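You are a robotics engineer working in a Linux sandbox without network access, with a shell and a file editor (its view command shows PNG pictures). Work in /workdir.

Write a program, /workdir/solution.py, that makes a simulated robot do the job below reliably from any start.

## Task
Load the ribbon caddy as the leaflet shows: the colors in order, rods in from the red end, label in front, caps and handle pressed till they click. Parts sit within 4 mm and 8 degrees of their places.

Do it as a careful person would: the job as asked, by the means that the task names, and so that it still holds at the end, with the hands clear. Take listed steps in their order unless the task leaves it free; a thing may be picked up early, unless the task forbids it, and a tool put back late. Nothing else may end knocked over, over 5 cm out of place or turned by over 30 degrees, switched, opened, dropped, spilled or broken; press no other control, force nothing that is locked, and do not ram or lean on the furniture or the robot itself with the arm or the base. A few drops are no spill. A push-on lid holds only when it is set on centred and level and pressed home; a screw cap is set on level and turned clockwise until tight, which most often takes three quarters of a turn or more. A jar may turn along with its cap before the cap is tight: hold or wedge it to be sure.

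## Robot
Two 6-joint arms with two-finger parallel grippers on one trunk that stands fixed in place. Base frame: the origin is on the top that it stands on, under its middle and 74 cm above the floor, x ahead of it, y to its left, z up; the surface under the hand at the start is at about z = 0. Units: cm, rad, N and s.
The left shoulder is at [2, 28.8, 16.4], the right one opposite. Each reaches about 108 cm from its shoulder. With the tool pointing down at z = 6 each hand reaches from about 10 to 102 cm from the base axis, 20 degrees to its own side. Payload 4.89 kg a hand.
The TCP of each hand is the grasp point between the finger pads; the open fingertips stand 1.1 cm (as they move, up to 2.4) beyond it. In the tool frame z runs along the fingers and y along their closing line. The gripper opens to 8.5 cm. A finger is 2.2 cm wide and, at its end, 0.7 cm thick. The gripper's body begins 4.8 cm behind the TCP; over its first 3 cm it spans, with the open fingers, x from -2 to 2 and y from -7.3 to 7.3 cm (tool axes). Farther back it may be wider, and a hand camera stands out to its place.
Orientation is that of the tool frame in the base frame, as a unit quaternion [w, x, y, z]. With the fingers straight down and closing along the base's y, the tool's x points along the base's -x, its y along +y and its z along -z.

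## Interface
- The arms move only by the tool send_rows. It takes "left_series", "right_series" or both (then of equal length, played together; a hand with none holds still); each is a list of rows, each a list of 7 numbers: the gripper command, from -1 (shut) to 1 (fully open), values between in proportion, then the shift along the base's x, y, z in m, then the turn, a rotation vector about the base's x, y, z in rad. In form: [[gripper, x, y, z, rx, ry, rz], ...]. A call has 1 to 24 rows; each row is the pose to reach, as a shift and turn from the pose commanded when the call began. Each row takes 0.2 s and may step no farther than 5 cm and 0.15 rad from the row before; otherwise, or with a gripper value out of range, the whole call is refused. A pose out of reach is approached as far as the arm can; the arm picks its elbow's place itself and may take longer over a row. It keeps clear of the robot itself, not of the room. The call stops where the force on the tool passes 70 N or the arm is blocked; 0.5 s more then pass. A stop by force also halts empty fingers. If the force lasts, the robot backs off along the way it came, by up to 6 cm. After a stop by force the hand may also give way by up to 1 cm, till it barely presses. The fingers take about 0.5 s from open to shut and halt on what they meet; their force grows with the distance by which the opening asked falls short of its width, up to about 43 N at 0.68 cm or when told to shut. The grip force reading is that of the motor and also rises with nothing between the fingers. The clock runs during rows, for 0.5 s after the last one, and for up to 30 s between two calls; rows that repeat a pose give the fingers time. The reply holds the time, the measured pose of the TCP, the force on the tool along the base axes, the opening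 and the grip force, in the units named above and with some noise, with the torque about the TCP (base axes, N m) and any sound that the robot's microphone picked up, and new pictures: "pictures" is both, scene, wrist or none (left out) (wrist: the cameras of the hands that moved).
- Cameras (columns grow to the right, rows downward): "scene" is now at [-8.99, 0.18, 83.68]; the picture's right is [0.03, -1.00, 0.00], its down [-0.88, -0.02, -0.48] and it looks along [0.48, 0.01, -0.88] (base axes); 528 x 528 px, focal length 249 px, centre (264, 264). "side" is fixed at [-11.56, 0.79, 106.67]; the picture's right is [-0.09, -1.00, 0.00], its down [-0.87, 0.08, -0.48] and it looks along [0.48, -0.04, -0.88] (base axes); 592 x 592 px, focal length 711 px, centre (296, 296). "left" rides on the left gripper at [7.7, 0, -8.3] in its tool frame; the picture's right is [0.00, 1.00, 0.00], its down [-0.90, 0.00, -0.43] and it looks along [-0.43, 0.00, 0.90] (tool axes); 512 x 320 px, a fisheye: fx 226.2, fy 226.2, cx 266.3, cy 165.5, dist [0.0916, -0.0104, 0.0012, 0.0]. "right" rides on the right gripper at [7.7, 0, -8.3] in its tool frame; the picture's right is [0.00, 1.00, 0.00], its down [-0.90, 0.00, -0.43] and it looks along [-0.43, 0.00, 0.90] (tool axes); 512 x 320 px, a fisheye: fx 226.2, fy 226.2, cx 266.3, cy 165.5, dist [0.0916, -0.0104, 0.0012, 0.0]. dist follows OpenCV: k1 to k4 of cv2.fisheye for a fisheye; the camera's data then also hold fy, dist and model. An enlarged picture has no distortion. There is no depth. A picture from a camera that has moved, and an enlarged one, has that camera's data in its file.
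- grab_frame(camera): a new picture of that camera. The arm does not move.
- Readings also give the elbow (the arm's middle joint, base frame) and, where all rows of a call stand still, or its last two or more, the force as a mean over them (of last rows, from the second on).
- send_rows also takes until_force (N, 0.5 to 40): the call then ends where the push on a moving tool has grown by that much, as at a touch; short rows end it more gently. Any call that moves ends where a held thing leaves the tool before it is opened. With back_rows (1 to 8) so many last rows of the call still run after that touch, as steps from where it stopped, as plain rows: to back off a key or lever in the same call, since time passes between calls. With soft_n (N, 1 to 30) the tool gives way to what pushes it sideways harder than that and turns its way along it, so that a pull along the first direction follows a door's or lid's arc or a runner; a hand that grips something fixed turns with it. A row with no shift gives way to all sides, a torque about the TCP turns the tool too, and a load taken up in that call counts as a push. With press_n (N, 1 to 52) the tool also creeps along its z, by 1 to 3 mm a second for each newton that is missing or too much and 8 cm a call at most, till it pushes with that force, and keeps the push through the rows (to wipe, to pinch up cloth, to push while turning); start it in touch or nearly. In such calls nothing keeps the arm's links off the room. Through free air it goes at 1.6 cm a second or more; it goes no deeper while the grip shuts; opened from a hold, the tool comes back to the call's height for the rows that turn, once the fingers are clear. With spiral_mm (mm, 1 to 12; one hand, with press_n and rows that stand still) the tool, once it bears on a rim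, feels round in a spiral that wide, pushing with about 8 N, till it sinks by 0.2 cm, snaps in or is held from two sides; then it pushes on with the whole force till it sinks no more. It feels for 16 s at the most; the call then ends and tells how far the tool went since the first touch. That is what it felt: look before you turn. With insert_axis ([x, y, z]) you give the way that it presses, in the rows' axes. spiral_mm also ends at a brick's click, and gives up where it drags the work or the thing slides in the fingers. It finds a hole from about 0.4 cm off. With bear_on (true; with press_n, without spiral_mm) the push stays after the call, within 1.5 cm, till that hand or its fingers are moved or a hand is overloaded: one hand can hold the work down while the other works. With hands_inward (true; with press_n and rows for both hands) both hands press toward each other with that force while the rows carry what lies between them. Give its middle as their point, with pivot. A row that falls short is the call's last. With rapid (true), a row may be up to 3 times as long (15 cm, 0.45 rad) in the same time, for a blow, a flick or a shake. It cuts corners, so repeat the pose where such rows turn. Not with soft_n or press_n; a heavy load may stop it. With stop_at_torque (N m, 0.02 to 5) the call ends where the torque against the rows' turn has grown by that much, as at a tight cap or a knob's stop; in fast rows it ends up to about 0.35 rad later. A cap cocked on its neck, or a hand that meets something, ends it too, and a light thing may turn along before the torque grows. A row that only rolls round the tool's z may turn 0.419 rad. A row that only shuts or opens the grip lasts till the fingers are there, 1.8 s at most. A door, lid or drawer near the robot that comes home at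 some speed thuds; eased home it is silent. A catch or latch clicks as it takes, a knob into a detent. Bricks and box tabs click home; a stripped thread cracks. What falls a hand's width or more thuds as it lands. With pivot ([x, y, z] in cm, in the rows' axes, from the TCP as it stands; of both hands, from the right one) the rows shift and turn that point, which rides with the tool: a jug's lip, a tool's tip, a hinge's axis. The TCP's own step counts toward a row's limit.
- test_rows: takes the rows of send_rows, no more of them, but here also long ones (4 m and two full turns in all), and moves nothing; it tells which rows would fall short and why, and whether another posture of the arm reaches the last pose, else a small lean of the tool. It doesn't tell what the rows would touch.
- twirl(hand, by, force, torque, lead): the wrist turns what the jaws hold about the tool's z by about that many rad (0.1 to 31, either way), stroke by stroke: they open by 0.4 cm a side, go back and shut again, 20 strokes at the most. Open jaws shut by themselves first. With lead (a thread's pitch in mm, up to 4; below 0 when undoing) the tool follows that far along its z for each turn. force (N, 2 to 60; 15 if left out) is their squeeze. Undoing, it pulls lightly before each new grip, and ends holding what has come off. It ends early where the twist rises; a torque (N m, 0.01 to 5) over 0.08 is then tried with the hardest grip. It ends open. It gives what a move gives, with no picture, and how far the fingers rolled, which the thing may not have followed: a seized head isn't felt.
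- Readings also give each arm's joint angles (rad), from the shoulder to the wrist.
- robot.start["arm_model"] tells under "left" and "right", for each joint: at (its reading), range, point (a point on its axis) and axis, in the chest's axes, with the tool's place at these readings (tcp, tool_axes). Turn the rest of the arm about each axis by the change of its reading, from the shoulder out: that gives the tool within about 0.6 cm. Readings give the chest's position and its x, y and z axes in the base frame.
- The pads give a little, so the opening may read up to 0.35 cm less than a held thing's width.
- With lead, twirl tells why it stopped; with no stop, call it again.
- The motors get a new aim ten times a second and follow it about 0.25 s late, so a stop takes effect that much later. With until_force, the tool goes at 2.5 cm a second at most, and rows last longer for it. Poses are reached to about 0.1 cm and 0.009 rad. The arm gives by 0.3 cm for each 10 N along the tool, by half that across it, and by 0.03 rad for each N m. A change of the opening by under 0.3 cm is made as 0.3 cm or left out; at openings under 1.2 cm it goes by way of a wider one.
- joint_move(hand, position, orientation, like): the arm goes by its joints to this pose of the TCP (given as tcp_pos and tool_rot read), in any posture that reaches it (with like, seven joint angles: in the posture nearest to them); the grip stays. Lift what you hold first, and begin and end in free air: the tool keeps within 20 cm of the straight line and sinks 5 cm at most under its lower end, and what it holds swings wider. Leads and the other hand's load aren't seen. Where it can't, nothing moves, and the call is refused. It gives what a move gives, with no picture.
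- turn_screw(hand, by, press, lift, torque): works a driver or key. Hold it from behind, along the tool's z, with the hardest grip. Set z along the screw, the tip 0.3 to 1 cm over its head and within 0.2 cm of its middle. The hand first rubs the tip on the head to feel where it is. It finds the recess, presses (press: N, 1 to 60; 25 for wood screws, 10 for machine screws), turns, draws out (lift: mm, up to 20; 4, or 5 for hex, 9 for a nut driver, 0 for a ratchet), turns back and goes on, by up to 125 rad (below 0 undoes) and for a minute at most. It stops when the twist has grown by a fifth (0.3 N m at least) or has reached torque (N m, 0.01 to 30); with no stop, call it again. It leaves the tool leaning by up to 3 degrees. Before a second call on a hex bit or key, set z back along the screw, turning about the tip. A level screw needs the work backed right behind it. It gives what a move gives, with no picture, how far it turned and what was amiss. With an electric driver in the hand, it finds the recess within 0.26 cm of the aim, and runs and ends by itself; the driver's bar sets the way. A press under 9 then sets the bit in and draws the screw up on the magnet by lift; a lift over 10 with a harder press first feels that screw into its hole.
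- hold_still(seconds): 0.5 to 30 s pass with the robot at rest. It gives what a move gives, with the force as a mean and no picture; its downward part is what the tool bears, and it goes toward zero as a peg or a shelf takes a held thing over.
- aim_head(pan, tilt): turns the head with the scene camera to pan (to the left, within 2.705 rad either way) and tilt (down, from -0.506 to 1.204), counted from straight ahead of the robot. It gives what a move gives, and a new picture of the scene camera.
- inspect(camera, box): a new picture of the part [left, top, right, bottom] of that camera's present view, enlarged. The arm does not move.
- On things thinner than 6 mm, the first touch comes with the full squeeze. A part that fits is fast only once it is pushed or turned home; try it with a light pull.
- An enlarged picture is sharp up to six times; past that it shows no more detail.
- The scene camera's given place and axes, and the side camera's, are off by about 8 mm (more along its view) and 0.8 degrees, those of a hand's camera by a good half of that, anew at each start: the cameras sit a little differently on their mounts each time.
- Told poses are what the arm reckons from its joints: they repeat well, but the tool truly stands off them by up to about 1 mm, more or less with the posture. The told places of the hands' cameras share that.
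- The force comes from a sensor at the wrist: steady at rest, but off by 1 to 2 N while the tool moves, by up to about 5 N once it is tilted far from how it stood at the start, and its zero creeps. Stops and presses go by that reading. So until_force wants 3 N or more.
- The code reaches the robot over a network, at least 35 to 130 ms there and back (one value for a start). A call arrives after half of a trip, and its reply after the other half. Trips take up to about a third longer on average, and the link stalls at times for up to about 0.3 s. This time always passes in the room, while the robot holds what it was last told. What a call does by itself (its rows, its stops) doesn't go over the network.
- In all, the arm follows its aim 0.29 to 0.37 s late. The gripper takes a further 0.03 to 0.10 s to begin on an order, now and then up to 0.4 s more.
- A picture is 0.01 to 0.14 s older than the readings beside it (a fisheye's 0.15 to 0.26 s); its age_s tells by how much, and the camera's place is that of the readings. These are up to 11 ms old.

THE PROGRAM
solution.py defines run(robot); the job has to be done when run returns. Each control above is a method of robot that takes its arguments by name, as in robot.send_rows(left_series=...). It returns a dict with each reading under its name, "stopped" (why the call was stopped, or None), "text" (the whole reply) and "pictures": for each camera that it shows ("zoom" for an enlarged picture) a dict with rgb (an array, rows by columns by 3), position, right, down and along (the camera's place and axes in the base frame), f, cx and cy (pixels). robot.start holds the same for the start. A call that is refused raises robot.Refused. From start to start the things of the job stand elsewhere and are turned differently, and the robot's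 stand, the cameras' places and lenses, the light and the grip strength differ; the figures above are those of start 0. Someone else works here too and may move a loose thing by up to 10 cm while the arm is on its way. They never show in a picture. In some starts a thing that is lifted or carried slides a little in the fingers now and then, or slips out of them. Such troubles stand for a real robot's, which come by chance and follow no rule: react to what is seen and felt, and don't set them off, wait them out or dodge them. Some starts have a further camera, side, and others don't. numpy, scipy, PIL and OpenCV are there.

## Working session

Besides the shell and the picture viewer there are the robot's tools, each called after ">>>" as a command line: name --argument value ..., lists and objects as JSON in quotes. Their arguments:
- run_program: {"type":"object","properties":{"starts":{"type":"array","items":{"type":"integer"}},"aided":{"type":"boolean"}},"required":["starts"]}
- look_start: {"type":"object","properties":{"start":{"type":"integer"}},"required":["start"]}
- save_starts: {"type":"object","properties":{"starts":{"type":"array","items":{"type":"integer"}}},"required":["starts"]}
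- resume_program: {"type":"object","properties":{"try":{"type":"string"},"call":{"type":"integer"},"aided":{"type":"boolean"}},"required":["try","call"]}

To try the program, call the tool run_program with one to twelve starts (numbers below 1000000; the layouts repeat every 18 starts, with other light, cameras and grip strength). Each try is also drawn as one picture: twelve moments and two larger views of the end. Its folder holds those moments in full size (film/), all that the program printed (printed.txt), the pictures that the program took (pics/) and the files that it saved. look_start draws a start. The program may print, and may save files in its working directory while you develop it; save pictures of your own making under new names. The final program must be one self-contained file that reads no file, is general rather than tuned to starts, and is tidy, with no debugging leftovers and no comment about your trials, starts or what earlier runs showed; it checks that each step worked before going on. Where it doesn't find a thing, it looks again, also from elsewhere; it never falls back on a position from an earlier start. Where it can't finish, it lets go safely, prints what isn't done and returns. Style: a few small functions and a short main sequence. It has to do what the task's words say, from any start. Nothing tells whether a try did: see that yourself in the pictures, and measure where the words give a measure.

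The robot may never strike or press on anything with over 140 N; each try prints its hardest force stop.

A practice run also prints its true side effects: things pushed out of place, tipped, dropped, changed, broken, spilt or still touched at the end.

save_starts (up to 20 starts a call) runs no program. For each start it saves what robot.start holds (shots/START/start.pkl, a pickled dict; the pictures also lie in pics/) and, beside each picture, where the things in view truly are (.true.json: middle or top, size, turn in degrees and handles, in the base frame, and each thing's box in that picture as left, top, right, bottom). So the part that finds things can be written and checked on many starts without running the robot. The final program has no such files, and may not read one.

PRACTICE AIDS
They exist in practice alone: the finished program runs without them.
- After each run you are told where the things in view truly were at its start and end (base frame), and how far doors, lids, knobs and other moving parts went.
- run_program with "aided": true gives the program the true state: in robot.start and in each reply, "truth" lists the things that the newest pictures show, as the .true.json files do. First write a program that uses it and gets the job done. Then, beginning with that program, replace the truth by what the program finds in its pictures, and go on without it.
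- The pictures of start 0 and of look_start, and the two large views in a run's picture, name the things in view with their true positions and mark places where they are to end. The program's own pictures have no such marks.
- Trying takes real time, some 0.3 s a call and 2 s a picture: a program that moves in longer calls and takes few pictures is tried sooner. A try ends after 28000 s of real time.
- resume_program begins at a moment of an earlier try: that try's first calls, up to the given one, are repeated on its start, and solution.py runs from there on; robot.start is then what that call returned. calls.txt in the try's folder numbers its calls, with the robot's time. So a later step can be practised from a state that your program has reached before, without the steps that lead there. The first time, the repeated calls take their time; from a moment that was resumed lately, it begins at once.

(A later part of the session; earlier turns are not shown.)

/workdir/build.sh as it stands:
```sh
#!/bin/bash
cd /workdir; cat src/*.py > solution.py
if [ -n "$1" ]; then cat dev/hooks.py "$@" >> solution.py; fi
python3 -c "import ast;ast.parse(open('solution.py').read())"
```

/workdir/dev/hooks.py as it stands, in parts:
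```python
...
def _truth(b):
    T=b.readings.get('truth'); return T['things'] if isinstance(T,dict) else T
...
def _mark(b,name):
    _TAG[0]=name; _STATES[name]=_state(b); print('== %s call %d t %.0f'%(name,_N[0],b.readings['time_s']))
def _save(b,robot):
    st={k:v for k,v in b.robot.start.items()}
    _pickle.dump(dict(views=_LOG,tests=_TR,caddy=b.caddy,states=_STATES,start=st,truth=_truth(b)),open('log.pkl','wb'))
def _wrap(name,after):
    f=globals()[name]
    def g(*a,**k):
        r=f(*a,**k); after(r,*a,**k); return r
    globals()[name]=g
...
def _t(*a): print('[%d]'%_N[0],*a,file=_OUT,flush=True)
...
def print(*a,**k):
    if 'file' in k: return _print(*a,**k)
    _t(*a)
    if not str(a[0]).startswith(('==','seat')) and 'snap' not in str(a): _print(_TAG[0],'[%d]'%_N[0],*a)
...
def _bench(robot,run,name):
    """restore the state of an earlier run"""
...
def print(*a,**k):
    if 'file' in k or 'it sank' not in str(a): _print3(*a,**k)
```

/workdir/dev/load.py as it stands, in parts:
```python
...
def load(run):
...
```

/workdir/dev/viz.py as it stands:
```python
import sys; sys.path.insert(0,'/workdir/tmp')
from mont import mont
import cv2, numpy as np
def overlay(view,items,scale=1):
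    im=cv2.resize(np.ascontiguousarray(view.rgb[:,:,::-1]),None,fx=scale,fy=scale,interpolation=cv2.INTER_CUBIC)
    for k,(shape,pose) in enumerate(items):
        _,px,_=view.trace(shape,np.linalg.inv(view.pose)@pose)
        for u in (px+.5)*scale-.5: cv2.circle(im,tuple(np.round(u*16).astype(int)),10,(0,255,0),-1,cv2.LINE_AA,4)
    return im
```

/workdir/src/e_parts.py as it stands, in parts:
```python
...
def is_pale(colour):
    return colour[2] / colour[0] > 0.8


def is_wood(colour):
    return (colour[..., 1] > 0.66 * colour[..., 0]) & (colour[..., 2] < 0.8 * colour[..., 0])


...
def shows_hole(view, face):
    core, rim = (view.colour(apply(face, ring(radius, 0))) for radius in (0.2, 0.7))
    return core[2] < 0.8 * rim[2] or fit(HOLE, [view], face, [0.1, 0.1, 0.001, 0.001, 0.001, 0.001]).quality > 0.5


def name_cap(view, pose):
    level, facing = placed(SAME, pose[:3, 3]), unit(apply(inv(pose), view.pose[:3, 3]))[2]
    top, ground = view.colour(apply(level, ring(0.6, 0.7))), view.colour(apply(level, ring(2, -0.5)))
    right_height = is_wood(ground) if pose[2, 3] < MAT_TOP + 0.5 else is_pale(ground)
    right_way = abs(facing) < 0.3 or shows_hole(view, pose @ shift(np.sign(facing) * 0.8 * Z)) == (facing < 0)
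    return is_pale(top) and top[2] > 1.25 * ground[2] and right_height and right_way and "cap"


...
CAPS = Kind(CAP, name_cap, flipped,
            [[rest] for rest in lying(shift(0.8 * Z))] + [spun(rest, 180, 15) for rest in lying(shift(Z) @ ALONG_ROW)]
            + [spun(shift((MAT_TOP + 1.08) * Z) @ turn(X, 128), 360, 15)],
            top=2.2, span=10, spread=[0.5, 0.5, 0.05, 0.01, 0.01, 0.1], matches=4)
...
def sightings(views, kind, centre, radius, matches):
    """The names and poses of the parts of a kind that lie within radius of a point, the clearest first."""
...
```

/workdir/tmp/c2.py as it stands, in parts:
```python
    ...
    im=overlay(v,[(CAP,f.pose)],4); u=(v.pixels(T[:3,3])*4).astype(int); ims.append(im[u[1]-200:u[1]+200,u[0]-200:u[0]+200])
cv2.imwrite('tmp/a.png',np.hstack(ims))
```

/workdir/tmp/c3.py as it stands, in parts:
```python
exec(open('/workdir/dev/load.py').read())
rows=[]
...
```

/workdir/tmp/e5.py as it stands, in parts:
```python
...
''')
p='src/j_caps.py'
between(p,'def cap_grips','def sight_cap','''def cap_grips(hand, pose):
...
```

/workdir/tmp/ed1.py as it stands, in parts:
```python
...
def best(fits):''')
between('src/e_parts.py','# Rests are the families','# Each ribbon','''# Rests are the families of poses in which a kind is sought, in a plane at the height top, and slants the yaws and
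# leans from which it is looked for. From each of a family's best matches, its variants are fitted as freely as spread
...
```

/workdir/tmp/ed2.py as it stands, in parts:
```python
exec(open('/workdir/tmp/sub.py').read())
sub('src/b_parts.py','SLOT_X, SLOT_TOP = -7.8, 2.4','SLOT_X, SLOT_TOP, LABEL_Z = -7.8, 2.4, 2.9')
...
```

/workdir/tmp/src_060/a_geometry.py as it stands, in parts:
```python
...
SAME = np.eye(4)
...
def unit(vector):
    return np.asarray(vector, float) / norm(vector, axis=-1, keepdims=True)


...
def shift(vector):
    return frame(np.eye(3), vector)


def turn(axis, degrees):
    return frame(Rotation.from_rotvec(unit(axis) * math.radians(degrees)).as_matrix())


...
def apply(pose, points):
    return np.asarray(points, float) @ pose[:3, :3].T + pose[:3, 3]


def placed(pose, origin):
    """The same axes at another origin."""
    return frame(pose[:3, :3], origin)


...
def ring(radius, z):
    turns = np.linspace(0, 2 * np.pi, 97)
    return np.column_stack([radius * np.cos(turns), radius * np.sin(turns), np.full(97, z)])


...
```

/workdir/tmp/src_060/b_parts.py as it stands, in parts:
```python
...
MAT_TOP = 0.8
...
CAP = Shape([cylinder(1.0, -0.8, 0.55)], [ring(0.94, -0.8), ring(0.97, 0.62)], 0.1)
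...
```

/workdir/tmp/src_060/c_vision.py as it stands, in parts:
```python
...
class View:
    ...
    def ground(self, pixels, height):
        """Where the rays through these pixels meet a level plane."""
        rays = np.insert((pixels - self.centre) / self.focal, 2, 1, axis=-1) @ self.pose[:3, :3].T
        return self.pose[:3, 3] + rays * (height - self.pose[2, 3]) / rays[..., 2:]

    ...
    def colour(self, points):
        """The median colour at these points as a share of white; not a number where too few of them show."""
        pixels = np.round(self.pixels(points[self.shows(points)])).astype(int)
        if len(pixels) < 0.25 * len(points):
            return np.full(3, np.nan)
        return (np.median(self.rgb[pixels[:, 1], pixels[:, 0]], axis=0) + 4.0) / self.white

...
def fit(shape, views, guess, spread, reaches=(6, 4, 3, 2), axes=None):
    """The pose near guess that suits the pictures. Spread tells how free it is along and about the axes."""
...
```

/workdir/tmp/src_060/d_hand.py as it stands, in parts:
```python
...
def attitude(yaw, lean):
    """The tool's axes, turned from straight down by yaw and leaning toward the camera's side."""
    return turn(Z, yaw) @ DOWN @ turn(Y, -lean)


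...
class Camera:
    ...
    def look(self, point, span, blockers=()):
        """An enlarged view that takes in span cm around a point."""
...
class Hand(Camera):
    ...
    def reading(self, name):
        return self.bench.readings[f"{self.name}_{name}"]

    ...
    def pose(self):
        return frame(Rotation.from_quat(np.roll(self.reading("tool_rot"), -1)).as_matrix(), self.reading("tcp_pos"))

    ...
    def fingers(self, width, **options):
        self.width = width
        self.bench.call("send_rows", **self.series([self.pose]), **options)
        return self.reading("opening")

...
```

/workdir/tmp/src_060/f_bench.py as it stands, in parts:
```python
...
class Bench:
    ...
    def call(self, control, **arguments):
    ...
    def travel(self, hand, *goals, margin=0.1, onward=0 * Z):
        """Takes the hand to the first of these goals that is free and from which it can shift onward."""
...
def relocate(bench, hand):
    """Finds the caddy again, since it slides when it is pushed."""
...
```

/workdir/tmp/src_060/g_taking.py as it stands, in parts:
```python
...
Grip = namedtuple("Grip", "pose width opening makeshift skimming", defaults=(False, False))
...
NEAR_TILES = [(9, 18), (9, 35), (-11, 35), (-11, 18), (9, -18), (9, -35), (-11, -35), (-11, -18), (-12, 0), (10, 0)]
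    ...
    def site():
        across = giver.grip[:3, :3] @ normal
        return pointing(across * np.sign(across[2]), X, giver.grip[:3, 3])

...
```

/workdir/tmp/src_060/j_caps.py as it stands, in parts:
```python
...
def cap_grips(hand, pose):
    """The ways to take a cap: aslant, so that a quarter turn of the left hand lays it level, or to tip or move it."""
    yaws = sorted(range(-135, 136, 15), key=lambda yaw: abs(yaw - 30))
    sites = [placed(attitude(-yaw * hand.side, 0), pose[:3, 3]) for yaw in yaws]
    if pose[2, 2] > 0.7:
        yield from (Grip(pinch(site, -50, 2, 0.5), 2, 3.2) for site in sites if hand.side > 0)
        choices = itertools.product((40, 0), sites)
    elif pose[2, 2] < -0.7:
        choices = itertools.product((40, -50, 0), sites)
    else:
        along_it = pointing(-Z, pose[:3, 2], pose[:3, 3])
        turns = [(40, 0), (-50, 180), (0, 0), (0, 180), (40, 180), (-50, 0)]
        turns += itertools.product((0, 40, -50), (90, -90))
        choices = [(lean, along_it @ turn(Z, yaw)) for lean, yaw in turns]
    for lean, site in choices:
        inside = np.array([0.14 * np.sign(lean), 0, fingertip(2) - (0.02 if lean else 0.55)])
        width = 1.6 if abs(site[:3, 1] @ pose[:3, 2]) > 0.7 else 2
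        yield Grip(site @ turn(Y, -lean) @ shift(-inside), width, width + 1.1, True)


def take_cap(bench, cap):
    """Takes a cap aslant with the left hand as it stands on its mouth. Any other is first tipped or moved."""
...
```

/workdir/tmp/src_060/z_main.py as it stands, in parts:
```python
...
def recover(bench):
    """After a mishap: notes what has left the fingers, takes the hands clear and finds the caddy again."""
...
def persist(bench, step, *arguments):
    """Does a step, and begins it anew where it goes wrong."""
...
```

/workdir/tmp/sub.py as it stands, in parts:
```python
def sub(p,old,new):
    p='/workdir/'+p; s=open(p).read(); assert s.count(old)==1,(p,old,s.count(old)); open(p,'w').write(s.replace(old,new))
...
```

```bash
cd /workdir && echo FALSE; awk '$14>1.5 && $6>0.74' tmp/c3.txt | sort -k6 -n -r | head -30; echo TRUE; awk '$14<=1.5' tmp/c3.txt | sort -k6 -n | head -50
```

```text
FALSE
505 34 q 0.75 ratio 1.63 top 0.96 facing 0.98 up 1.00 d 4.5 [-11.5  15.    1.4]
505 64 q 0.56 ratio 1.18 top 0.75 facing 0.19 up 0.00 d 8.4 [-11.5 -15.1   1.6]
505 64 q 0.54 ratio 1.18 top 0.75 facing -0.20 up -0.00 d 8.2 [-11.3 -15.1   1.6]
500 61 q 0.51 ratio 1.05 top 0.73 facing 0.06 up -0.02 d 9.0 [-15.4 -31.2   1.8]
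503 61 q 0.54 ratio 1.04 top 0.69 facing 0.06 up -0.02 d 9.0 [-15.4 -31.    1.7]
507 28 q 0.46 ratio 0.98 top 0.52 facing -0.23 up 0.00 d 9.0 [16.5 23.6  0.9]
505 64 q 0.50 ratio 0.97 top 0.55 facing -0.20 up -0.01 d 9.0 [-11.9 -19.7   1.7]
507 34 q 0.46 ratio 0.96 top 0.41 facing -0.90 up -1.00 d 9.0 [-7.1 29.   0.7]
501 64 q 0.43 ratio 0.96 top 0.78 facing -0.85 up -0.62 d 9.0 [ -2.8 -14.4   1.8]
500 64 q 0.55 ratio 0.96 top 0.55 facing 0.17 up -0.01 d 9.0 [-11.9 -15.6   1.8]
500 64 q 0.52 ratio 0.96 top 0.81 facing 0.87 up 0.62 d 9.0 [ -4.6 -16.6   1.8]
507 34 q 0.45 ratio 0.95 top 0.95 facing -0.89 up -0.62 d 9.0 [-0.9 16.9  1.8]
501 55 q 0.47 ratio 0.92 top 0.53 facing 0.02 up -0.00 d 9.0 [ 19.7 -19.2   1.8]
507 31 q 0.49 ratio 0.90 top 0.56 facing -0.07 up 0.01 d 9.0 [-7.4 31.7  1.7]
507 28 q 0.47 ratio 0.89 top 0.48 facing 0.25 up -0.00 d 9.0 [16.5 23.7  0.9]
505 55 q 0.53 ratio 0.89 top 0.33 facing -0.79 up -0.61 d 9.0 [ 10.3 -15.2   1.7]
502 34 q 0.44 ratio 0.89 top 0.90 facing -0.88 up -0.62 d 9.0 [-1.3 15.2  1.8]
505 55 q 0.47 ratio 0.88 top 0.34 facing 0.96 up 1.00 d 9.0 [ 10.2 -14.7   1.5]
504 58 q 0.49 ratio 0.88 top 0.60 facing 0.11 up 0.01 d 9.0 [ 10.8 -31.5   1.7]
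504 61 q 0.48 ratio 0.87 top 0.33 facing -0.08 up 0.01 d 9.0 [-18.7 -34.9   1.7]
504 58 q 0.52 ratio 0.87 top 0.60 facing -0.10 up -0.01 d 9.0 [ 10.8 -31.4   1.7]
505 64 q 0.47 ratio 0.86 top 0.49 facing 0.19 up 0.00 d 9.0 [-12.  -19.9   1.7]
505 55 q 0.47 ratio 0.85 top 0.34 facing -0.26 up -0.01 d 9.0 [ 10.  -14.8   1.7]
505 55 q 0.46 ratio 0.84 top 0.34 facing 0.25 up 0.00 d 9.0 [  9.8 -14.8   1.6]
506 25 q 0.50 ratio 0.83 top 0.44 facing 0.11 up 0.00 d 9.0 [ 8.7 19.3  1.7]
501 61 q 0.53 ratio 0.83 top 0.81 facing -0.92 up -0.62 d 9.0 [  0.  -33.8   1.8]
500 34 q 0.45 ratio 0.83 top 0.78 facing -0.89 up -0.62 d 9.0 [-1.1 16.7  1.8]
507 28 q 0.49 ratio 0.80 top 0.51 facing 0.09 up -0.01 d 9.0 [ 2.1 31.9  1.7]
506 25 q 0.51 ratio 0.80 top 0.42 facing -0.11 up -0.01 d 9.0 [ 8.7 19.4  1.7]
507 31 q 0.53 ratio 0.79 top 0.49 facing 0.07 up -0.02 d 9.0 [-7.4 31.8  1.7]
TRUE
505 64 q 0.49 ratio 1.32 top 0.99 facing 0.04 up -0.01 d 0.0 [ -3.1 -15.7   1.6]
502 34 q 0.78 ratio 1.54 top 1.06 facing 0.96 up 1.00 d 0.0 [-10.1  20.7   1.5]
500 34 q 0.78 ratio 1.56 top 0.95 facing 0.98 up 1.00 d 0.0 [-11.6  19.4   1.5]
500 34 q 0.78 ratio 1.56 top 0.98 facing 0.97 up 1.00 d 0.0 [-11.6  14.9   1.5]
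507 34 q 0.77 ratio 1.56 top 1.03 facing 0.98 up 1.00 d 0.0 [-11.5  19.6   1.5]
503 34 q 0.78 ratio 1.57 top 1.03 facing 0.97 up 1.00 d 0.0 [-11.5  15.    1.5]
503 34 q 0.79 ratio 1.58 top 1.01 facing 0.98 up 1.00 d 0.0 [-11.6  19.5   1.5]
507 34 q 0.77 ratio 1.58 top 1.05 facing 0.98 up 1.00 d 0.0 [-11.4  15.1   1.5]
502 34 q 0.78 ratio 1.59 top 1.10 facing 0.97 up 1.00 d 0.0 [-11.5  15.    1.5]
506 34 q 0.77 ratio 1.59 top 1.00 facing 0.98 up 1.00 d 0.0 [-11.5  15.    1.5]
506 34 q 0.78 ratio 1.60 top 0.98 facing 0.98 up 1.00 d 0.0 [-11.5  19.5   1.5]
501 34 q 0.77 ratio 1.61 top 1.01 facing 0.98 up 1.00 d 0.0 [-11.5  14.9   1.5]
501 34 q 0.76 ratio 1.62 top 1.00 facing 0.98 up 1.00 d 0.0 [-11.4  19.4   1.5]
504 34 q 0.76 ratio 1.62 top 0.97 facing 0.98 up 1.00 d 0.0 [-11.5  15.1   1.5]
505 34 q 0.76 ratio 1.62 top 0.93 facing 0.98 up 1.00 d 0.0 [-11.5  19.5   1.5]
504 34 q 0.74 ratio 1.65 top 0.90 facing 0.99 up 1.00 d 0.0 [-12.5  19.8   1.5]
```

```bash
cd /workdir && python3 - <<'E'
exec(open('/workdir/tmp/sub.py').read())
sub('src/e_parts.py','''    return is_pale(top) and top[2] > 1.25 * ground[2] and right_height and right_way and "cap"
''','''    contrast = 0.75 if fit(CAP, [view], pose, CAPS.spread, (2,), SAME).quality > 0.63 else 1.25
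    return is_pale(top) and top[2] > contrast * ground[2] and right_height and right_way and "cap"
''')
sub('src/j_caps.py','''        choices = [(lean, along_it @ turn(Z, yaw)) for lean, yaw in turns]
''','''        choices = [(lean, along_it @ turn(Z, yaw)) for lean, yaw in turns] + list(itertools.product((40, -50), sites))
''')
sub('src/j_caps.py','''        width = 1.6 if abs(site[:3, 1] @ pose[:3, 2]) > 0.7 else 2
        yield Grip(site @ turn(Y, -lean) @ shift(-inside), width, width + 1.1, True)
''','''        endwise = abs(site[:3, 1] @ pose[:3, 2])
        opening = 1.6 * endwise + 2 * norm(np.cross(site[:3, 1], pose[:3, 2])) + 1.1
        yield Grip(site @ turn(Y, -lean) @ shift(-inside), 1.6 if endwise > 0.7 else 2, opening, True)
''')
E
cat > dev/lab5.py <<'E'

def _caps(b):
    b.head.look(apply(b.caddy,[-4,14,2]),50)
    return [(apply(inv(b.caddy),t['centre']).round(1).tolist(),t['tilt'],t['yaw']) for t in _truth(b) if 'cap' in t['name'] and t['centre'][2]!=4.5]
def _get(b,cap):
    relocate(b,b.left); take_cap(b,cap)
def _drop(b,spot,yaw,lean):
    h=b.left; c=h.load
    b.travel(h,b.caddy@shift(spot)@attitude(yaw,lean)@shift(-h.grip[:3,3]),margin=-0.2)
    h.fingers(3.2); b.call('hold_still',seconds=1); recover(b); c.failed_grips=[]
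_wrap('approach',lambda r,b,hs,p,g:_t('approach',r[0].name,'cap',(inv(b.caddy)@p.pose)[:3,3],p.pose[:3,2],'tool z',r[1].pose[:3,2],'y',r[1].pose[:3,1],'open %.1f'%r[1].opening))
_DROPS=[([-3.8,13,6.5],-90,45),([-6,11.5,4],-90,20),([0,11.4,3.5],-90,45),([-9,9,6],-60,0),([3.8,13.6,7],-90,45)]
def run(robot):
    b=_bench(robot,'062_start600','restocked'); _B[0]=b; cap=b.caps[1]; cap.place=apply(b.caddy,[-4,14,5])
    for h in b.hands: h.width=h.reading('opening')
    b.handle.pose=b.caddy@shift([10.3,0,1.5])
    try:
        for d in [None]+_DROPS:
            if d: _drop(b,*d)
            n=_N[0]; print('trial',d,_caps(b))
            persist(b,_get,cap); print('  got it',_N[0]-n)
    except Trouble as e: print('GAVE UP',e,_caps(b))
    finally: _mark(b,'end'); _save(b,robot)
FAR_TILES=[]; NEAR_TILES=[(-11,18),(9,18)]
E
./build.sh dev/lab5.py
```

```text
(no output)
```

>>> resume_program --try "060_start600" --call 549 --aided true

```text
start 600: the program crashed; ended at 965 s after 1 calls; force stops 0; side effects: none; picture: runs/063_start600/film.png
truly, at the start (base frame, cm): purple satin reel middle [31.5, -8.6, 1.7], turned 94.0 degrees; blue satin reel middle [31.2, 31.5, 1.7], turned 147.0 degrees; green satin reel middle [17.2, -15.3, 1.4], turned 79.0 degrees; yellow satin reel middle [42.0, 28.8, 1.7], turned -90.0 degrees; black satin reel middle [42.7, -6.7, 1.7], turned -109.0 degrees; white satin reel middle [31.0, 41.1, 1.7], turned 65.0 degrees; pink satin reel middle [46.0, -15.1, 1.7], turned 169.0 degrees; red satin reel middle [41.6, 37.2, 1.7], turned -143.0 degrees; orange satin reel middle [31.4, -20.1, 1.6], turned 93.0 degrees; brown satin reel middle [19.9, 41.8, 1.7], turned -176.0 degrees; red headed rod middle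 [23.6, 12.1, 2.4], turned -180.0 degrees; red headed rod middle [20.0, 12.1, 2.4], turned -180.0 degrees; caddy label middle [23.0, -5.2, 2.8], turned -90.0 degrees; white rod cap middle [24.5, 28.5, 1.6], turned 57.0 degrees; white rod cap middle [24.7, 33.3, 1.6], turned -150.0 degrees; caddy handle middle [44.7, 12.3, 1.5], turned -90.0 degrees
truly, at the end (base frame, cm): purple satin reel middle [38.2, 18.9, 4.6], turned -180.0 degrees; blue satin reel middle [38.2, 15.6, 4.6], turned -180.0 degrees; green satin reel middle [38.2, 12.3, 4.6], turned -180.0 degrees; yellow satin reel middle [38.2, 9.0, 4.6], turned -180.0 degrees; black satin reel middle [38.2, 5.7, 4.6], turned -180.0 degrees; white satin reel middle [30.6, 18.9, 4.6], turned 0.0 degrees; pink satin reel middle [30.6, 15.6, 4.6], turned -180.0 degrees; red satin reel middle [30.6, 12.3, 4.6], turned -180.0 degrees; orange satin reel middle [30.6, 9.0, 4.6], turned -180.0 degrees; brown satin reel middle [30.6, 5.7, 4.6], turned 0.0 degrees; red headed rod middle [30.6, 12.0, 4.5], turned -180.0 degrees; red headed rod middle [38.2, 12.1, 4.5], turned -180.0 degrees; caddy label middle [23.0, -5.2, 2.8], turned -90.0 degrees; white rod cap middle [28.6, 23.3, 1.9], turned -17.0 degrees; white rod cap middle [38.2, 23.1, 4.5], turned -180.0 degrees; caddy handle middle [44.7, 12.3, 1.5], turned -90.0 degrees
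 [43] trial None [([-5.8, 11.0, 1.8], 128, -17.0)]
Traceback (most recent call last):
  File "solution.py", line 1894, in run
    persist(b,_get,cap); print('  got it',_N[0]-n)
    ~~~~~~~^^^^^^^^^^^^
  File "solution.py", line 1852, in persist
    _mark(b,(a[1][0].name+(str(sum(p.seated for p in a[1])) if len(a[1])>1 else '')) if a else 'stock'); return _persist(b,step,*a)
             ~^^^
IndexError: tuple index out of range
```

```bash
cd /workdir && sed -i 's/persist(b,_get,cap)/persist(b,seat_one,_get,[cap])/' dev/lab5.py && ./build.sh dev/lab5.py
```

```text
(no output)
```

>>> resume_program --try "060_start600" --call 549 --aided true

```text
start 600: the program ran to its end; ended at 1206 s after 139 calls; force stops 0; side effects: none; picture: runs/064_start600/film.png
truly, at the start (base frame, cm): purple satin reel middle [31.5, -8.6, 1.7], turned 94.0 degrees; blue satin reel middle [31.2, 31.5, 1.7], turned 147.0 degrees; green satin reel middle [17.2, -15.3, 1.4], turned 79.0 degrees; yellow satin reel middle [42.0, 28.8, 1.7], turned -90.0 degrees; black satin reel middle [42.7, -6.7, 1.7], turned -109.0 degrees; white satin reel middle [31.0, 41.1, 1.7], turned 65.0 degrees; pink satin reel middle [46.0, -15.1, 1.7], turned 169.0 degrees; red satin reel middle [41.6, 37.2, 1.7], turned -143.0 degrees; orange satin reel middle [31.4, -20.1, 1.6], turned 93.0 degrees; brown satin reel middle [19.9, 41.8, 1.7], turned -176.0 degrees; red headed rod middle [23.6, 12.1, 2.4], turned -180.0 degrees; red headed rod middle [20.0, 12.1, 2.4], turned -180.0 degrees; caddy label middle [23.0, -5.2, 2.8], turned -90.0 degrees; white rod cap middle [24.5, 28.5, 1.6], turned 57.0 degrees; white rod cap middle [24.7, 33.3, 1.6], turned -150.0 degrees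; caddy handle middle [44.7, 12.3, 1.5], turned -90.0 degrees
truly, at the end (base frame, cm): purple satin reel middle [38.2, 18.6, 4.6], turned -179.0 degrees; blue satin reel middle [38.2, 15.3, 4.6], turned -179.0 degrees; green satin reel middle [38.3, 12.0, 4.6], turned -179.0 degrees; yellow satin reel middle [38.3, 8.7, 4.6], turned -179.0 degrees; black satin reel middle [38.4, 5.4, 4.6], turned -179.0 degrees; white satin reel middle [30.6, 18.5, 4.6], turned 1.0 degrees; pink satin reel middle [30.6, 15.2, 4.6], turned -179.0 degrees; red satin reel middle [30.7, 11.9, 4.6], turned -179.0 degrees; orange satin reel middle [30.7, 8.6, 4.6], turned -179.0 degrees; brown satin reel middle [30.8, 5.3, 4.6], turned 1.0 degrees; red headed rod middle [30.7, 11.5, 4.5], turned -180.0 degrees; red headed rod middle [38.2, 11.8, 4.5], turned -179.0 degrees; caddy label middle [23.0, -5.2, 2.8], turned -90.0 degrees; white rod cap middle [28.2, 22.9, 1.9], turned -46.0 degrees; white rod cap middle [38.0, 22.8, 4.5], turned -179.0 degrees; caddy handle middle [44.7, 12.3, 1.5], turned -90.0 degrees
 [43] trial None [([-5.8, 11.0, 1.8], 128, -17.0)]
cap [43] Trying again: the left hand finds no free way.
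cap [68] Trying again: the left hand missed the cap.
cap [89] Trying again: the cap is nowhere to be seen.
cap [110] Trying again: the cap is nowhere to be seen.
cap [135] Trying again: the left hand missed the cap.
cap [171] Trying again: the left hand met something on its way to the cap.
cap [181] GAVE UP a step failed six times [([-6.1, 11.0, 1.8], 135, -46.0)]
```

```bash
cd /workdir; cat runs/064_start600/trace.txt | cut -c1-200; export OMP_NUM_THREADS=1; cat > tmp/c4.py <<'E'
exec(open('/workdir/dev/load.py').read())
L=load(sys.argv[1]); ims=[]
lo,hi=int(sys.argv[2]),int(sys.argv[3])
for d in L['views']:
    if d['cam']=='scene' or not lo<=d['call']<=hi: continue
    T=[(x['centre'],x['tilt'],x['yaw']) for x in d['truth'] or [] if 'cap' in x['name'] and x['centre'][2]<4]
    if d['tag']=='regard' and abs(d['point'][2]-4)<.5: continue
    print(d['call'],d['tag'],d['cam'],T)
    im=cv2.resize(d['rgb'][...,::-1],(300,300),interpolation=cv2.INTER_AREA).copy(); cv2.putText(im,'%d %s'%(d['call'],d['tag']),(3,15),0,.5,(0,255,0),1); ims.append(im)
while len(ims)%5: ims.append(ims[0]*0)
cv2.imwrite('tmp/a.png',np.vstack([np.hstack(ims[k:k+5]) for k in range(0,len(ims),5)]))
E
python3 tmp/c4.py 064_start600 0 200
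```

```text
[43] trial None [([-5.8, 11.0, 1.8], 128, -17.0)]
[43] == cap call 43 t 965
[43] Trying again: the left hand finds no free way.
[50] caddy 0.81 [ 0.01  0.01 -0.  ] 0.01
[55] caddy 0.80 [-0.03  0.01 -0.  ] -0.01
[60] approach left cap [-5.82 10.9   1.84] [-0.36 -0.69 -0.62] tool z [-0.2  -0.74 -0.64] y [-0.97  0.26  0.  ] open 3.3
[63] approach left cap [-5.75 11.02  1.93] [-0.36 -0.71 -0.61] tool z [-0.2  -0.74 -0.64] y [-0.97  0.26  0.  ] open 3.3
[64] push left take left 0.24 F [-1.1  3.6  0.1]
[66] shut left 0.0 34.9 [0.1, 2.5, 1.4] 3.93
[68] Trying again: the left hand missed the cap.
[75] caddy 0.79 [ 0.04 -0.33 -0.  ] 0.85
[80] caddy 0.81 [-0.  0. -0.] 0.00
[89] Trying again: the cap is nowhere to be seen.
[96] caddy 0.81 [ 0.  0. -0.] -0.01
[101] caddy 0.82 [-0.    0.02 -0.  ] -0.01
[110] Trying again: the cap is nowhere to be seen.
[117] caddy 0.79 [ 0.01 -0.02 -0.  ] 0.02
[122] caddy 0.81 [ 0.02 -0.01  0.  ] -0.02
[127] approach left cap [-6.02 11.22  1.54] [ 0.  0. -1.] tool z [-0.17 -0.62 -0.77] y [ 0.97 -0.26  0.  ] open 3.1
[130] approach left cap [-6.13 10.91  1.91] [-0.14 -0.78 -0.61] tool z [-0.11 -0.63 -0.77] y [ 0.99 -0.17  0.  ] open 3.1
[131] push left take left 0.56 F [-0.4  1.5  0.5]
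[133] shut left 0.0 32.9 [0.1, 3.2, 4.2] 4.56
[135] Trying again: the left hand missed the cap.
[142] caddy 0.80 [-0.04 -0.01 -0.  ] 0.08
[147] caddy 0.81 [ 0.01 -0.   -0.  ] -0.02
[155] approach left cap [-5.98 11.2   1.54] [-0. -0. -1.] tool z [ 0.  0. -1.] y [0.97 0.26 0.  ] open 3.1
[161] approach left cap [ 2.86 10.76  1.82] [ 0.28  0.74 -0.62] tool z [ 0.   -0.64 -0.77] y [1. 0. 0.] open 3.5
[167] approach left cap [-6.13 11.37  1.74] [ 0.19 -0.98 -0.  ] tool z [ 0.  0. -1.] y [-0.98 -0.19  0.  ] open 3.1
[169] approach left cap [-6.13 11.37  1.74] [ 0.19 -0.98 -0.  ] tool z [ 0.  0. -1.] y [-0.98 -0.19  0.  ] open 3.1
[170] push left take left 3.62 F [0.4 0.3 1.5]
[171] Trying again: the left hand met something on its way to the cap.
[178] caddy 0.80 [ 0.03  0.02 -0.  ] 0.03
[181] GAVE UP a step failed six times [([-6.1, 11.0, 1.8], 135, -46.0)]
[181] == end call 181 t 1206
58 regard left [([28.6, 23.3, 1.9], 128, -17.0)]
61 examine left [([28.6, 23.3, 1.9], 128, -17.0)]
83 regard left [([28.2, 22.9, 1.9], 133, -43.0)]
86 regard left [([28.2, 22.9, 1.9], 133, -43.0)]
89 regard left [([28.2, 22.9, 1.9], 133, -43.0)]
104 regard left [([28.2, 22.9, 1.9], 133, -43.0)]
107 regard left [([28.2, 22.9, 1.9], 133, -43.0)]
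110 regard left [([28.2, 22.9, 1.9], 133, -43.0)]
125 regard left [([28.2, 22.9, 1.9], 133, -43.0)]
128 examine left [([28.2, 22.9, 1.9], 133, -43.0)]
150 regard left [([28.2, 22.9, 1.9], 135, -46.0)]
153 regard left [([28.2, 22.9, 1.9], 135, -46.0)]
156 examine left [([28.2, 22.9, 1.9], 135, -46.0)]
159 regard left [([28.2, 22.9, 1.9], 135, -46.0)]
162 examine left [([28.2, 22.9, 1.9], 135, -46.0)]
165 regard left [([28.2, 22.9, 1.9], 135, -46.0)]
```

View /workdir/tmp/a.png

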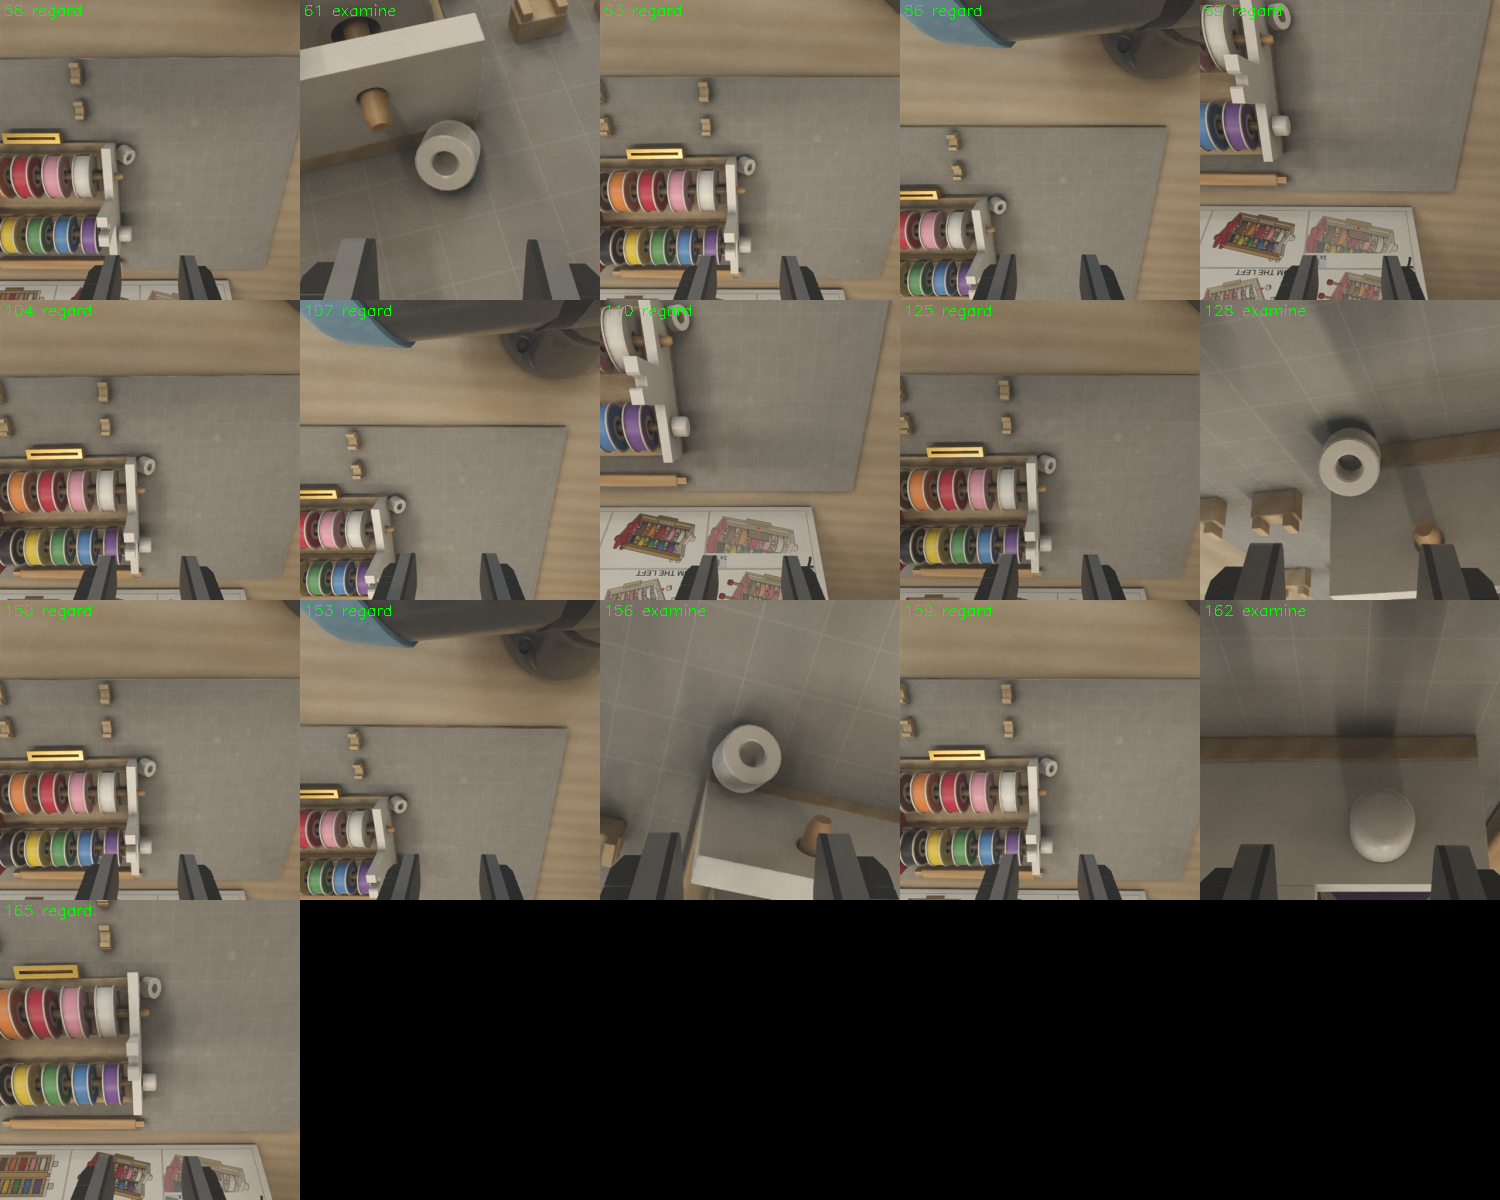

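```bash
cd /workdir && export OMP_NUM_THREADS=1 OPENBLAS_NUM_THREADS=1 && cat > tmp/c5.py <<'E'
exec(open('/workdir/dev/load.py').read())
L=load('064_start600'); C=L['caddy']
def ident(view,pose):
    level, facing = placed(SAME, pose[:3, 3]), unit(apply(inv(pose), view.pose[:3, 3]))[2]
    top, ground = view.colour(apply(level, ring(0.6, 0.7))), view.colour(apply(level, ring(2, -0.5)))
    rh = is_wood(ground) if pose[2, 3] < MAT_TOP + 0.5 else is_pale(ground)
    rw = abs(facing) < 0.3 or shows_hole(view, pose @ shift(np.sign(facing) * 0.8 * Z)) == (facing < 0)
    q=fit(CAP,[view],pose,CAPS.spread,(2,),axes=SAME).quality; n=name_cap(view,pose)
    print('    q %.2f ratio %.2f pale %d rh %d rw %d facing %.2f'%(q,top[2]/ground[2],is_pale(top),rh,rw,facing),pose[:3,2].round(2),pose[:3,3].round(1),n)
    return n
for d in L['views']:
    if d['call'] not in (83,86,104,107,125,150,153,156,159,165): continue
    print(d['call'],d['tag'])
    sightings([d['view']],CAPS._replace(identify=ident),d['point'],*((12,4) if d['tag']=='regard' else (1.7,1)))
E
python3 tmp/c5.py
```

```text
83 regard
    q 0.65 ratio 0.89 pale 1 rh 0 rw 1 facing -0.02 [ 0. -1.  0.] [30.9 22.3  1. ] False
    q 0.62 ratio 0.70 pale 1 rh 0 rw 1 facing 0.03 [-0.12 -0.99  0.  ] [37.6 22.3  1. ] False
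    q 0.63 ratio 0.92 pale 1 rh 1 rw 0 facing 0.59 [0.14 0.77 0.62] [28.1 22.8  1.9] False
    q 0.62 ratio 0.92 pale 1 rh 1 rw 1 facing -0.59 [-0.14 -0.77 -0.62] [28.1 22.8  1.9] False
    q 0.64 ratio 0.70 pale 1 rh 1 rw 1 facing -0.00 [0.05 1.   0.01] [37.2 22.5  1.8] False
    q 0.57 ratio 0.72 pale 1 rh 1 rw 1 facing 0.63 [-0.2  -0.76  0.62] [37.1 22.8  1.9] False
    q 0.56 ratio 0.67 pale 1 rh 0 rw 1 facing -0.06 [0.2  0.98 0.  ] [37.6 22.1  1. ] False
    q 0.56 ratio 0.72 pale 1 rh 1 rw 1 facing 0.04 [-0.13 -0.99  0.  ] [37.3 22.3  1.8] False
    q 0.54 ratio 0.72 pale 1 rh 1 rw 0 facing -0.64 [ 0.22  0.76 -0.62] [37.1 22.8  1.9] False
    q 0.49 ratio 1.41 pale 1 rh 0 rw 1 facing -0.98 [ 0.  0. -1.] [28.5 23.2  0.8] False
    q 0.46 ratio 0.68 pale 1 rh 1 rw 1 facing 0.90 [-0.  0.  1.] [37.1 22.7  1.6] False
    q 0.45 ratio 0.79 pale 1 rh 1 rw 1 facing -0.03 [ 0.21  0.98 -0.  ] [30.2 22.4  1.8] False
86 regard
    q 0.62 ratio 1.02 pale 1 rh 1 rw 0 facing 0.64 [0.21 0.76 0.62] [28.1 22.8  1.9] False
    q 0.59 ratio 1.03 pale 1 rh 1 rw 1 facing -0.61 [-0.29 -0.73 -0.62] [28.2 22.9  1.9] False
    q 0.46 ratio 1.19 pale 1 rh 0 rw 1 facing 0.35 [-1.    0.01 -0.  ] [28.2 22.9  1. ] False
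    q 0.47 ratio 1.22 pale 1 rh 1 rw 0 facing -0.36 [ 1.   -0.01  0.  ] [28.1 23.   1.8] False
104 regard
    q 0.64 ratio 0.70 pale 1 rh 1 rw 1 facing -0.03 [ 0.02 -1.    0.  ] [37.2 22.3  1.8] False
    q 0.63 ratio 0.71 pale 1 rh 0 rw 1 facing 0.03 [-0.02  1.   -0.  ] [37.6 22.5  1. ] False
    q 0.62 ratio 0.71 pale 1 rh 0 rw 1 facing -0.04 [ 0.02 -1.    0.  ] [37.6 22.3  1. ] False
    q 0.63 ratio 0.96 pale 1 rh 1 rw 0 facing 0.59 [0.14 0.77 0.62] [28.2 22.9  1.9] False
    q 0.62 ratio 0.95 pale 1 rh 1 rw 1 facing -0.58 [-0.16 -0.77 -0.62] [28.2 22.9  1.9] False
    q 0.57 ratio 0.67 pale 1 rh 0 rw 0 facing -0.90 [ 0. -0. -1.] [37.6 22.5  0.8] False
    q 0.55 ratio 0.71 pale 1 rh 1 rw 1 facing 0.65 [-0.25 -0.75  0.62] [37.1 22.9  1.9] False
    q 0.55 ratio 0.66 pale 1 rh 0 rw 1 facing 0.89 [0. 0. 1.] [37.6 22.5  0.8] False
    q 0.55 ratio 0.70 pale 1 rh 1 rw 1 facing -0.04 [0.15 0.99 0.  ] [37.2 22.3  1.8] False
    q 0.52 ratio 0.71 pale 1 rh 1 rw 0 facing -0.90 [ 0. -0. -1.] [37.2 22.5  1.6] False
    q 0.51 ratio 0.70 pale 1 rh 1 rw 1 facing 0.90 [0. 0. 1.] [37.2 22.5  1.6] False
    q 0.55 ratio 0.71 pale 1 rh 1 rw 0 facing -0.62 [ 0.19  0.77 -0.61] [37.1 22.8  1.9] False
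    q 0.46 ratio 0.81 pale 1 rh 1 rw 1 facing -0.03 [ 0.22  0.98 -0.  ] [30.2 22.4  1.8] False
107 regard
    q 0.67 ratio 1.02 pale 1 rh 1 rw 0 facing 0.66 [0.17 0.76 0.62] [28.2 22.9  1.9] False
    q 0.56 ratio 1.02 pale 1 rh 1 rw 1 facing -0.60 [-0.31 -0.72 -0.62] [28.2 22.9  1.9] False
    q 0.51 ratio 1.16 pale 1 rh 0 rw 0 facing -0.37 [ 0.66 -0.75  0.01] [28.1 22.9  1. ] False
    q 0.47 ratio 1.11 pale 1 rh 0 rw 0 facing 0.37 [-0.66  0.75  0.  ] [28. 23.  1.] False
125 regard
    q 0.67 ratio 0.74 pale 1 rh 1 rw 0 facing 0.64 [-0.22 -0.76  0.62] [37.1 22.8  1.9] False
    q 0.62 ratio 0.91 pale 1 rh 1 rw 1 facing -0.59 [-0.13 -0.77 -0.62] [28.1 22.8  1.9] False
    q 0.63 ratio 0.91 pale 1 rh 1 rw 0 facing 0.59 [0.14 0.77 0.62] [28.1 22.9  1.9] False
    q 0.60 ratio 0.91 pale 1 rh 0 rw 1 facing -0.03 [ 0.02 -1.    0.  ] [33.  22.3  1. ] False
    q 0.61 ratio 0.88 pale 1 rh 0 rw 1 facing 0.02 [-0.02  1.   -0.  ] [33.  22.5  1. ] False
    q 0.57 ratio 0.78 pale 1 rh 1 rw 0 facing -0.64 [ 0.21  0.76 -0.62] [37.1 22.9  1.9] False
    q 0.52 ratio 0.71 pale 1 rh 0 rw 1 facing 0.90 [-0.  0.  1.] [37.3 22.5  0.8] False
    q 0.48 ratio 0.81 pale 1 rh 1 rw 1 facing -0.04 [ 0.23  0.97 -0.  ] [30.2 22.4  1.8] False
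    q 0.49 ratio 1.43 pale 1 rh 0 rw 1 facing -0.98 [ 0.  0. -1.] [28.5 23.1  0.8] False
    q 0.47 ratio 0.68 pale 1 rh 1 rw 1 facing 0.09 [-0.28 -0.96 -0.  ] [37.  22.1  1.8] False
    q 0.49 ratio 1.37 pale 1 rh 0 rw 1 facing -0.03 [ 0.16 -0.99  0.01] [28.6 23.3  1. ] False
    q 0.48 ratio 1.38 pale 1 rh 0 rw 0 facing 0.98 [-0. -0.  1.] [28.4 23.1  0.8] False
    q 0.46 ratio 0.66 pale 1 rh 0 rw 1 facing 0.10 [-0.29 -0.96 -0.  ] [37.4 22.1  1. ] False
    q 0.45 ratio 1.38 pale 1 rh 0 rw 1 facing 0.02 [-0.12  0.99 -0.  ] [28.5 23.5  1. ] False
    q 0.46 ratio 0.82 pale 1 rh 1 rw 1 facing 0.03 [-0.21 -0.98  0.  ] [30.1 22.2  1.8] False
    q 0.49 ratio 0.69 pale 1 rh 1 rw 1 facing 0.90 [-0.  0.  1.] [37.1 22.7  1.6] False
    q 0.47 ratio 0.69 pale 1 rh 1 rw 1 facing -0.11 [0.3  0.95 0.  ] [37.  22.3  1.8] False
    q 0.43 ratio 1.39 pale 1 rh 1 rw 1 facing -0.98 [ 0.  0. -1.] [28.3 23.1  1.6] cap
150 regard
    q 0.58 ratio 0.71 pale 1 rh 0 rw 1 facing 0.06 [-0.19 -0.98  0.  ] [37.5 22.2  1. ] False
    q 0.60 ratio 0.92 pale 1 rh 1 rw 1 facing -0.57 [-0.19 -0.76 -0.62] [28.1 22.8  1.9] False
    q 0.58 ratio 0.91 pale 1 rh 1 rw 0 facing 0.57 [0.18 0.76 0.62] [28.1 22.8  1.9] False
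    q 0.54 ratio 0.77 pale 1 rh 1 rw 0 facing -0.67 [ 0.28  0.74 -0.61] [37.1 22.9  1.9] False
    q 0.53 ratio 0.72 pale 1 rh 1 rw 1 facing 0.07 [-0.19 -0.98  0.  ] [37.1 22.2  1.8] False
    q 0.58 ratio 0.77 pale 1 rh 1 rw 1 facing 0.67 [-0.26 -0.74  0.62] [37.1 22.9  1.9] False
    q 0.49 ratio 0.74 pale 1 rh 1 rw 1 facing -0.08 [ 0.2   0.98 -0.  ] [37.2 22.3  1.8] False
    q 0.52 ratio 0.71 pale 1 rh 1 rw 1 facing 0.90 [-0. -0.  1.] [36.8 22.4  1.6] False
    q 0.52 ratio 0.67 pale 1 rh 0 rw 1 facing 0.90 [-0. -0.  1.] [37.3 22.4  0.8] False
153 regard
    q 0.57 ratio 0.99 pale 1 rh 1 rw 0 facing 0.62 [0.26 0.74 0.62] [28.1 22.7  1.9] False
    q 0.58 ratio 1.08 pale 1 rh 1 rw 1 facing -0.58 [-0.36 -0.7  -0.61] [28.2 22.8  1.9] False
    q 0.48 ratio 1.44 pale 1 rh 0 rw 1 facing -0.92 [-0. -0. -1.] [28.5 22.9  0.8] False
    q 0.49 ratio 1.42 pale 1 rh 1 rw 0 facing 0.92 [-0.  0.  1.] [28.3 23.   1.6] False
    q 0.46 ratio 1.45 pale 1 rh 0 rw 0 facing 0.92 [0. 0. 1.] [28.4 23.   0.8] False
    q 0.46 ratio 1.43 pale 1 rh 1 rw 1 facing -0.92 [-0. -0. -1.] [28.3 23.1  1.6] cap
156 examine
    q 0.55 ratio 1.16 pale 1 rh 1 rw 0 facing 0.84 [0.21 0.76 0.62] [28.2 22.9  1.9] False
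    q 0.52 ratio 1.19 pale 1 rh 1 rw 1 facing -0.85 [-0.2  -0.76 -0.62] [28.1 22.8  1.8] False
159 regard
    q 0.68 ratio 0.73 pale 1 rh 1 rw 0 facing 0.66 [-0.26 -0.75  0.61] [37.1 22.7  1.9] False
    q 0.75 ratio 0.73 pale 1 rh 1 rw 1 facing -0.01 [-0.02 -1.    0.  ] [37.2 22.3  1.8] False
    q 0.65 ratio 0.76 pale 1 rh 1 rw 1 facing -0.67 [ 0.28  0.74 -0.62] [37.1 22.8  1.9] cap
    q 0.61 ratio 0.94 pale 1 rh 1 rw 1 facing -0.57 [-0.18 -0.76 -0.62] [28.1 22.8  1.9] False
    q 0.58 ratio 0.91 pale 1 rh 1 rw 0 facing 0.58 [0.17 0.76 0.62] [28.1 22.8  1.9] False
    q 0.57 ratio 0.92 pale 1 rh 0 rw 1 facing -0.02 [-0.01 -1.   -0.  ] [32.6 22.3  1. ] False
    q 0.58 ratio 0.91 pale 1 rh 0 rw 1 facing 0.02 [-0.  1. -0.] [32.6 22.5  1. ] False
    q 0.51 ratio 0.82 pale 1 rh 1 rw 1 facing -0.05 [ 0.27  0.96 -0.  ] [30.2 22.4  1.8] False
    q 0.51 ratio 1.38 pale 1 rh 1 rw 1 facing -0.98 [ 0.  0. -1.] [28.2 23.1  1.6] cap
    q 0.47 ratio 0.80 pale 1 rh 1 rw 1 facing 0.04 [-0.24 -0.97  0.  ] [30.1 22.2  1.8] False
165 regard
    q 0.63 ratio 0.78 pale 1 rh 0 rw 1 facing 0.01 [-0.01  1.    0.  ] [36.8 22.5  1. ] False
    q 0.63 ratio 0.82 pale 1 rh 1 rw 1 facing 0.01 [-0.  1.  0.] [36.6 22.5  1.8] False
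    q 0.60 ratio 0.89 pale 1 rh 1 rw 1 facing -0.62 [-0.1  -0.78 -0.62] [28.1 22.8  1.9] False
    q 0.62 ratio 0.80 pale 1 rh 1 rw 1 facing -0.01 [ 0.01 -1.   -0.01] [36.6 22.3  1.8] False
    q 0.62 ratio 0.81 pale 1 rh 0 rw 1 facing -0.01 [ 0.01 -1.   -0.01] [36.8 22.3  1. ] False
    q 0.56 ratio 0.84 pale 1 rh 1 rw 0 facing 0.62 [0.12 0.78 0.62] [28.1 22.7  1.9] False
    q 0.46 ratio 1.39 pale 1 rh 1 rw 1 facing 0.03 [ 0.19 -0.98 -0.  ] [28.1 23.2  1.8] cap
```

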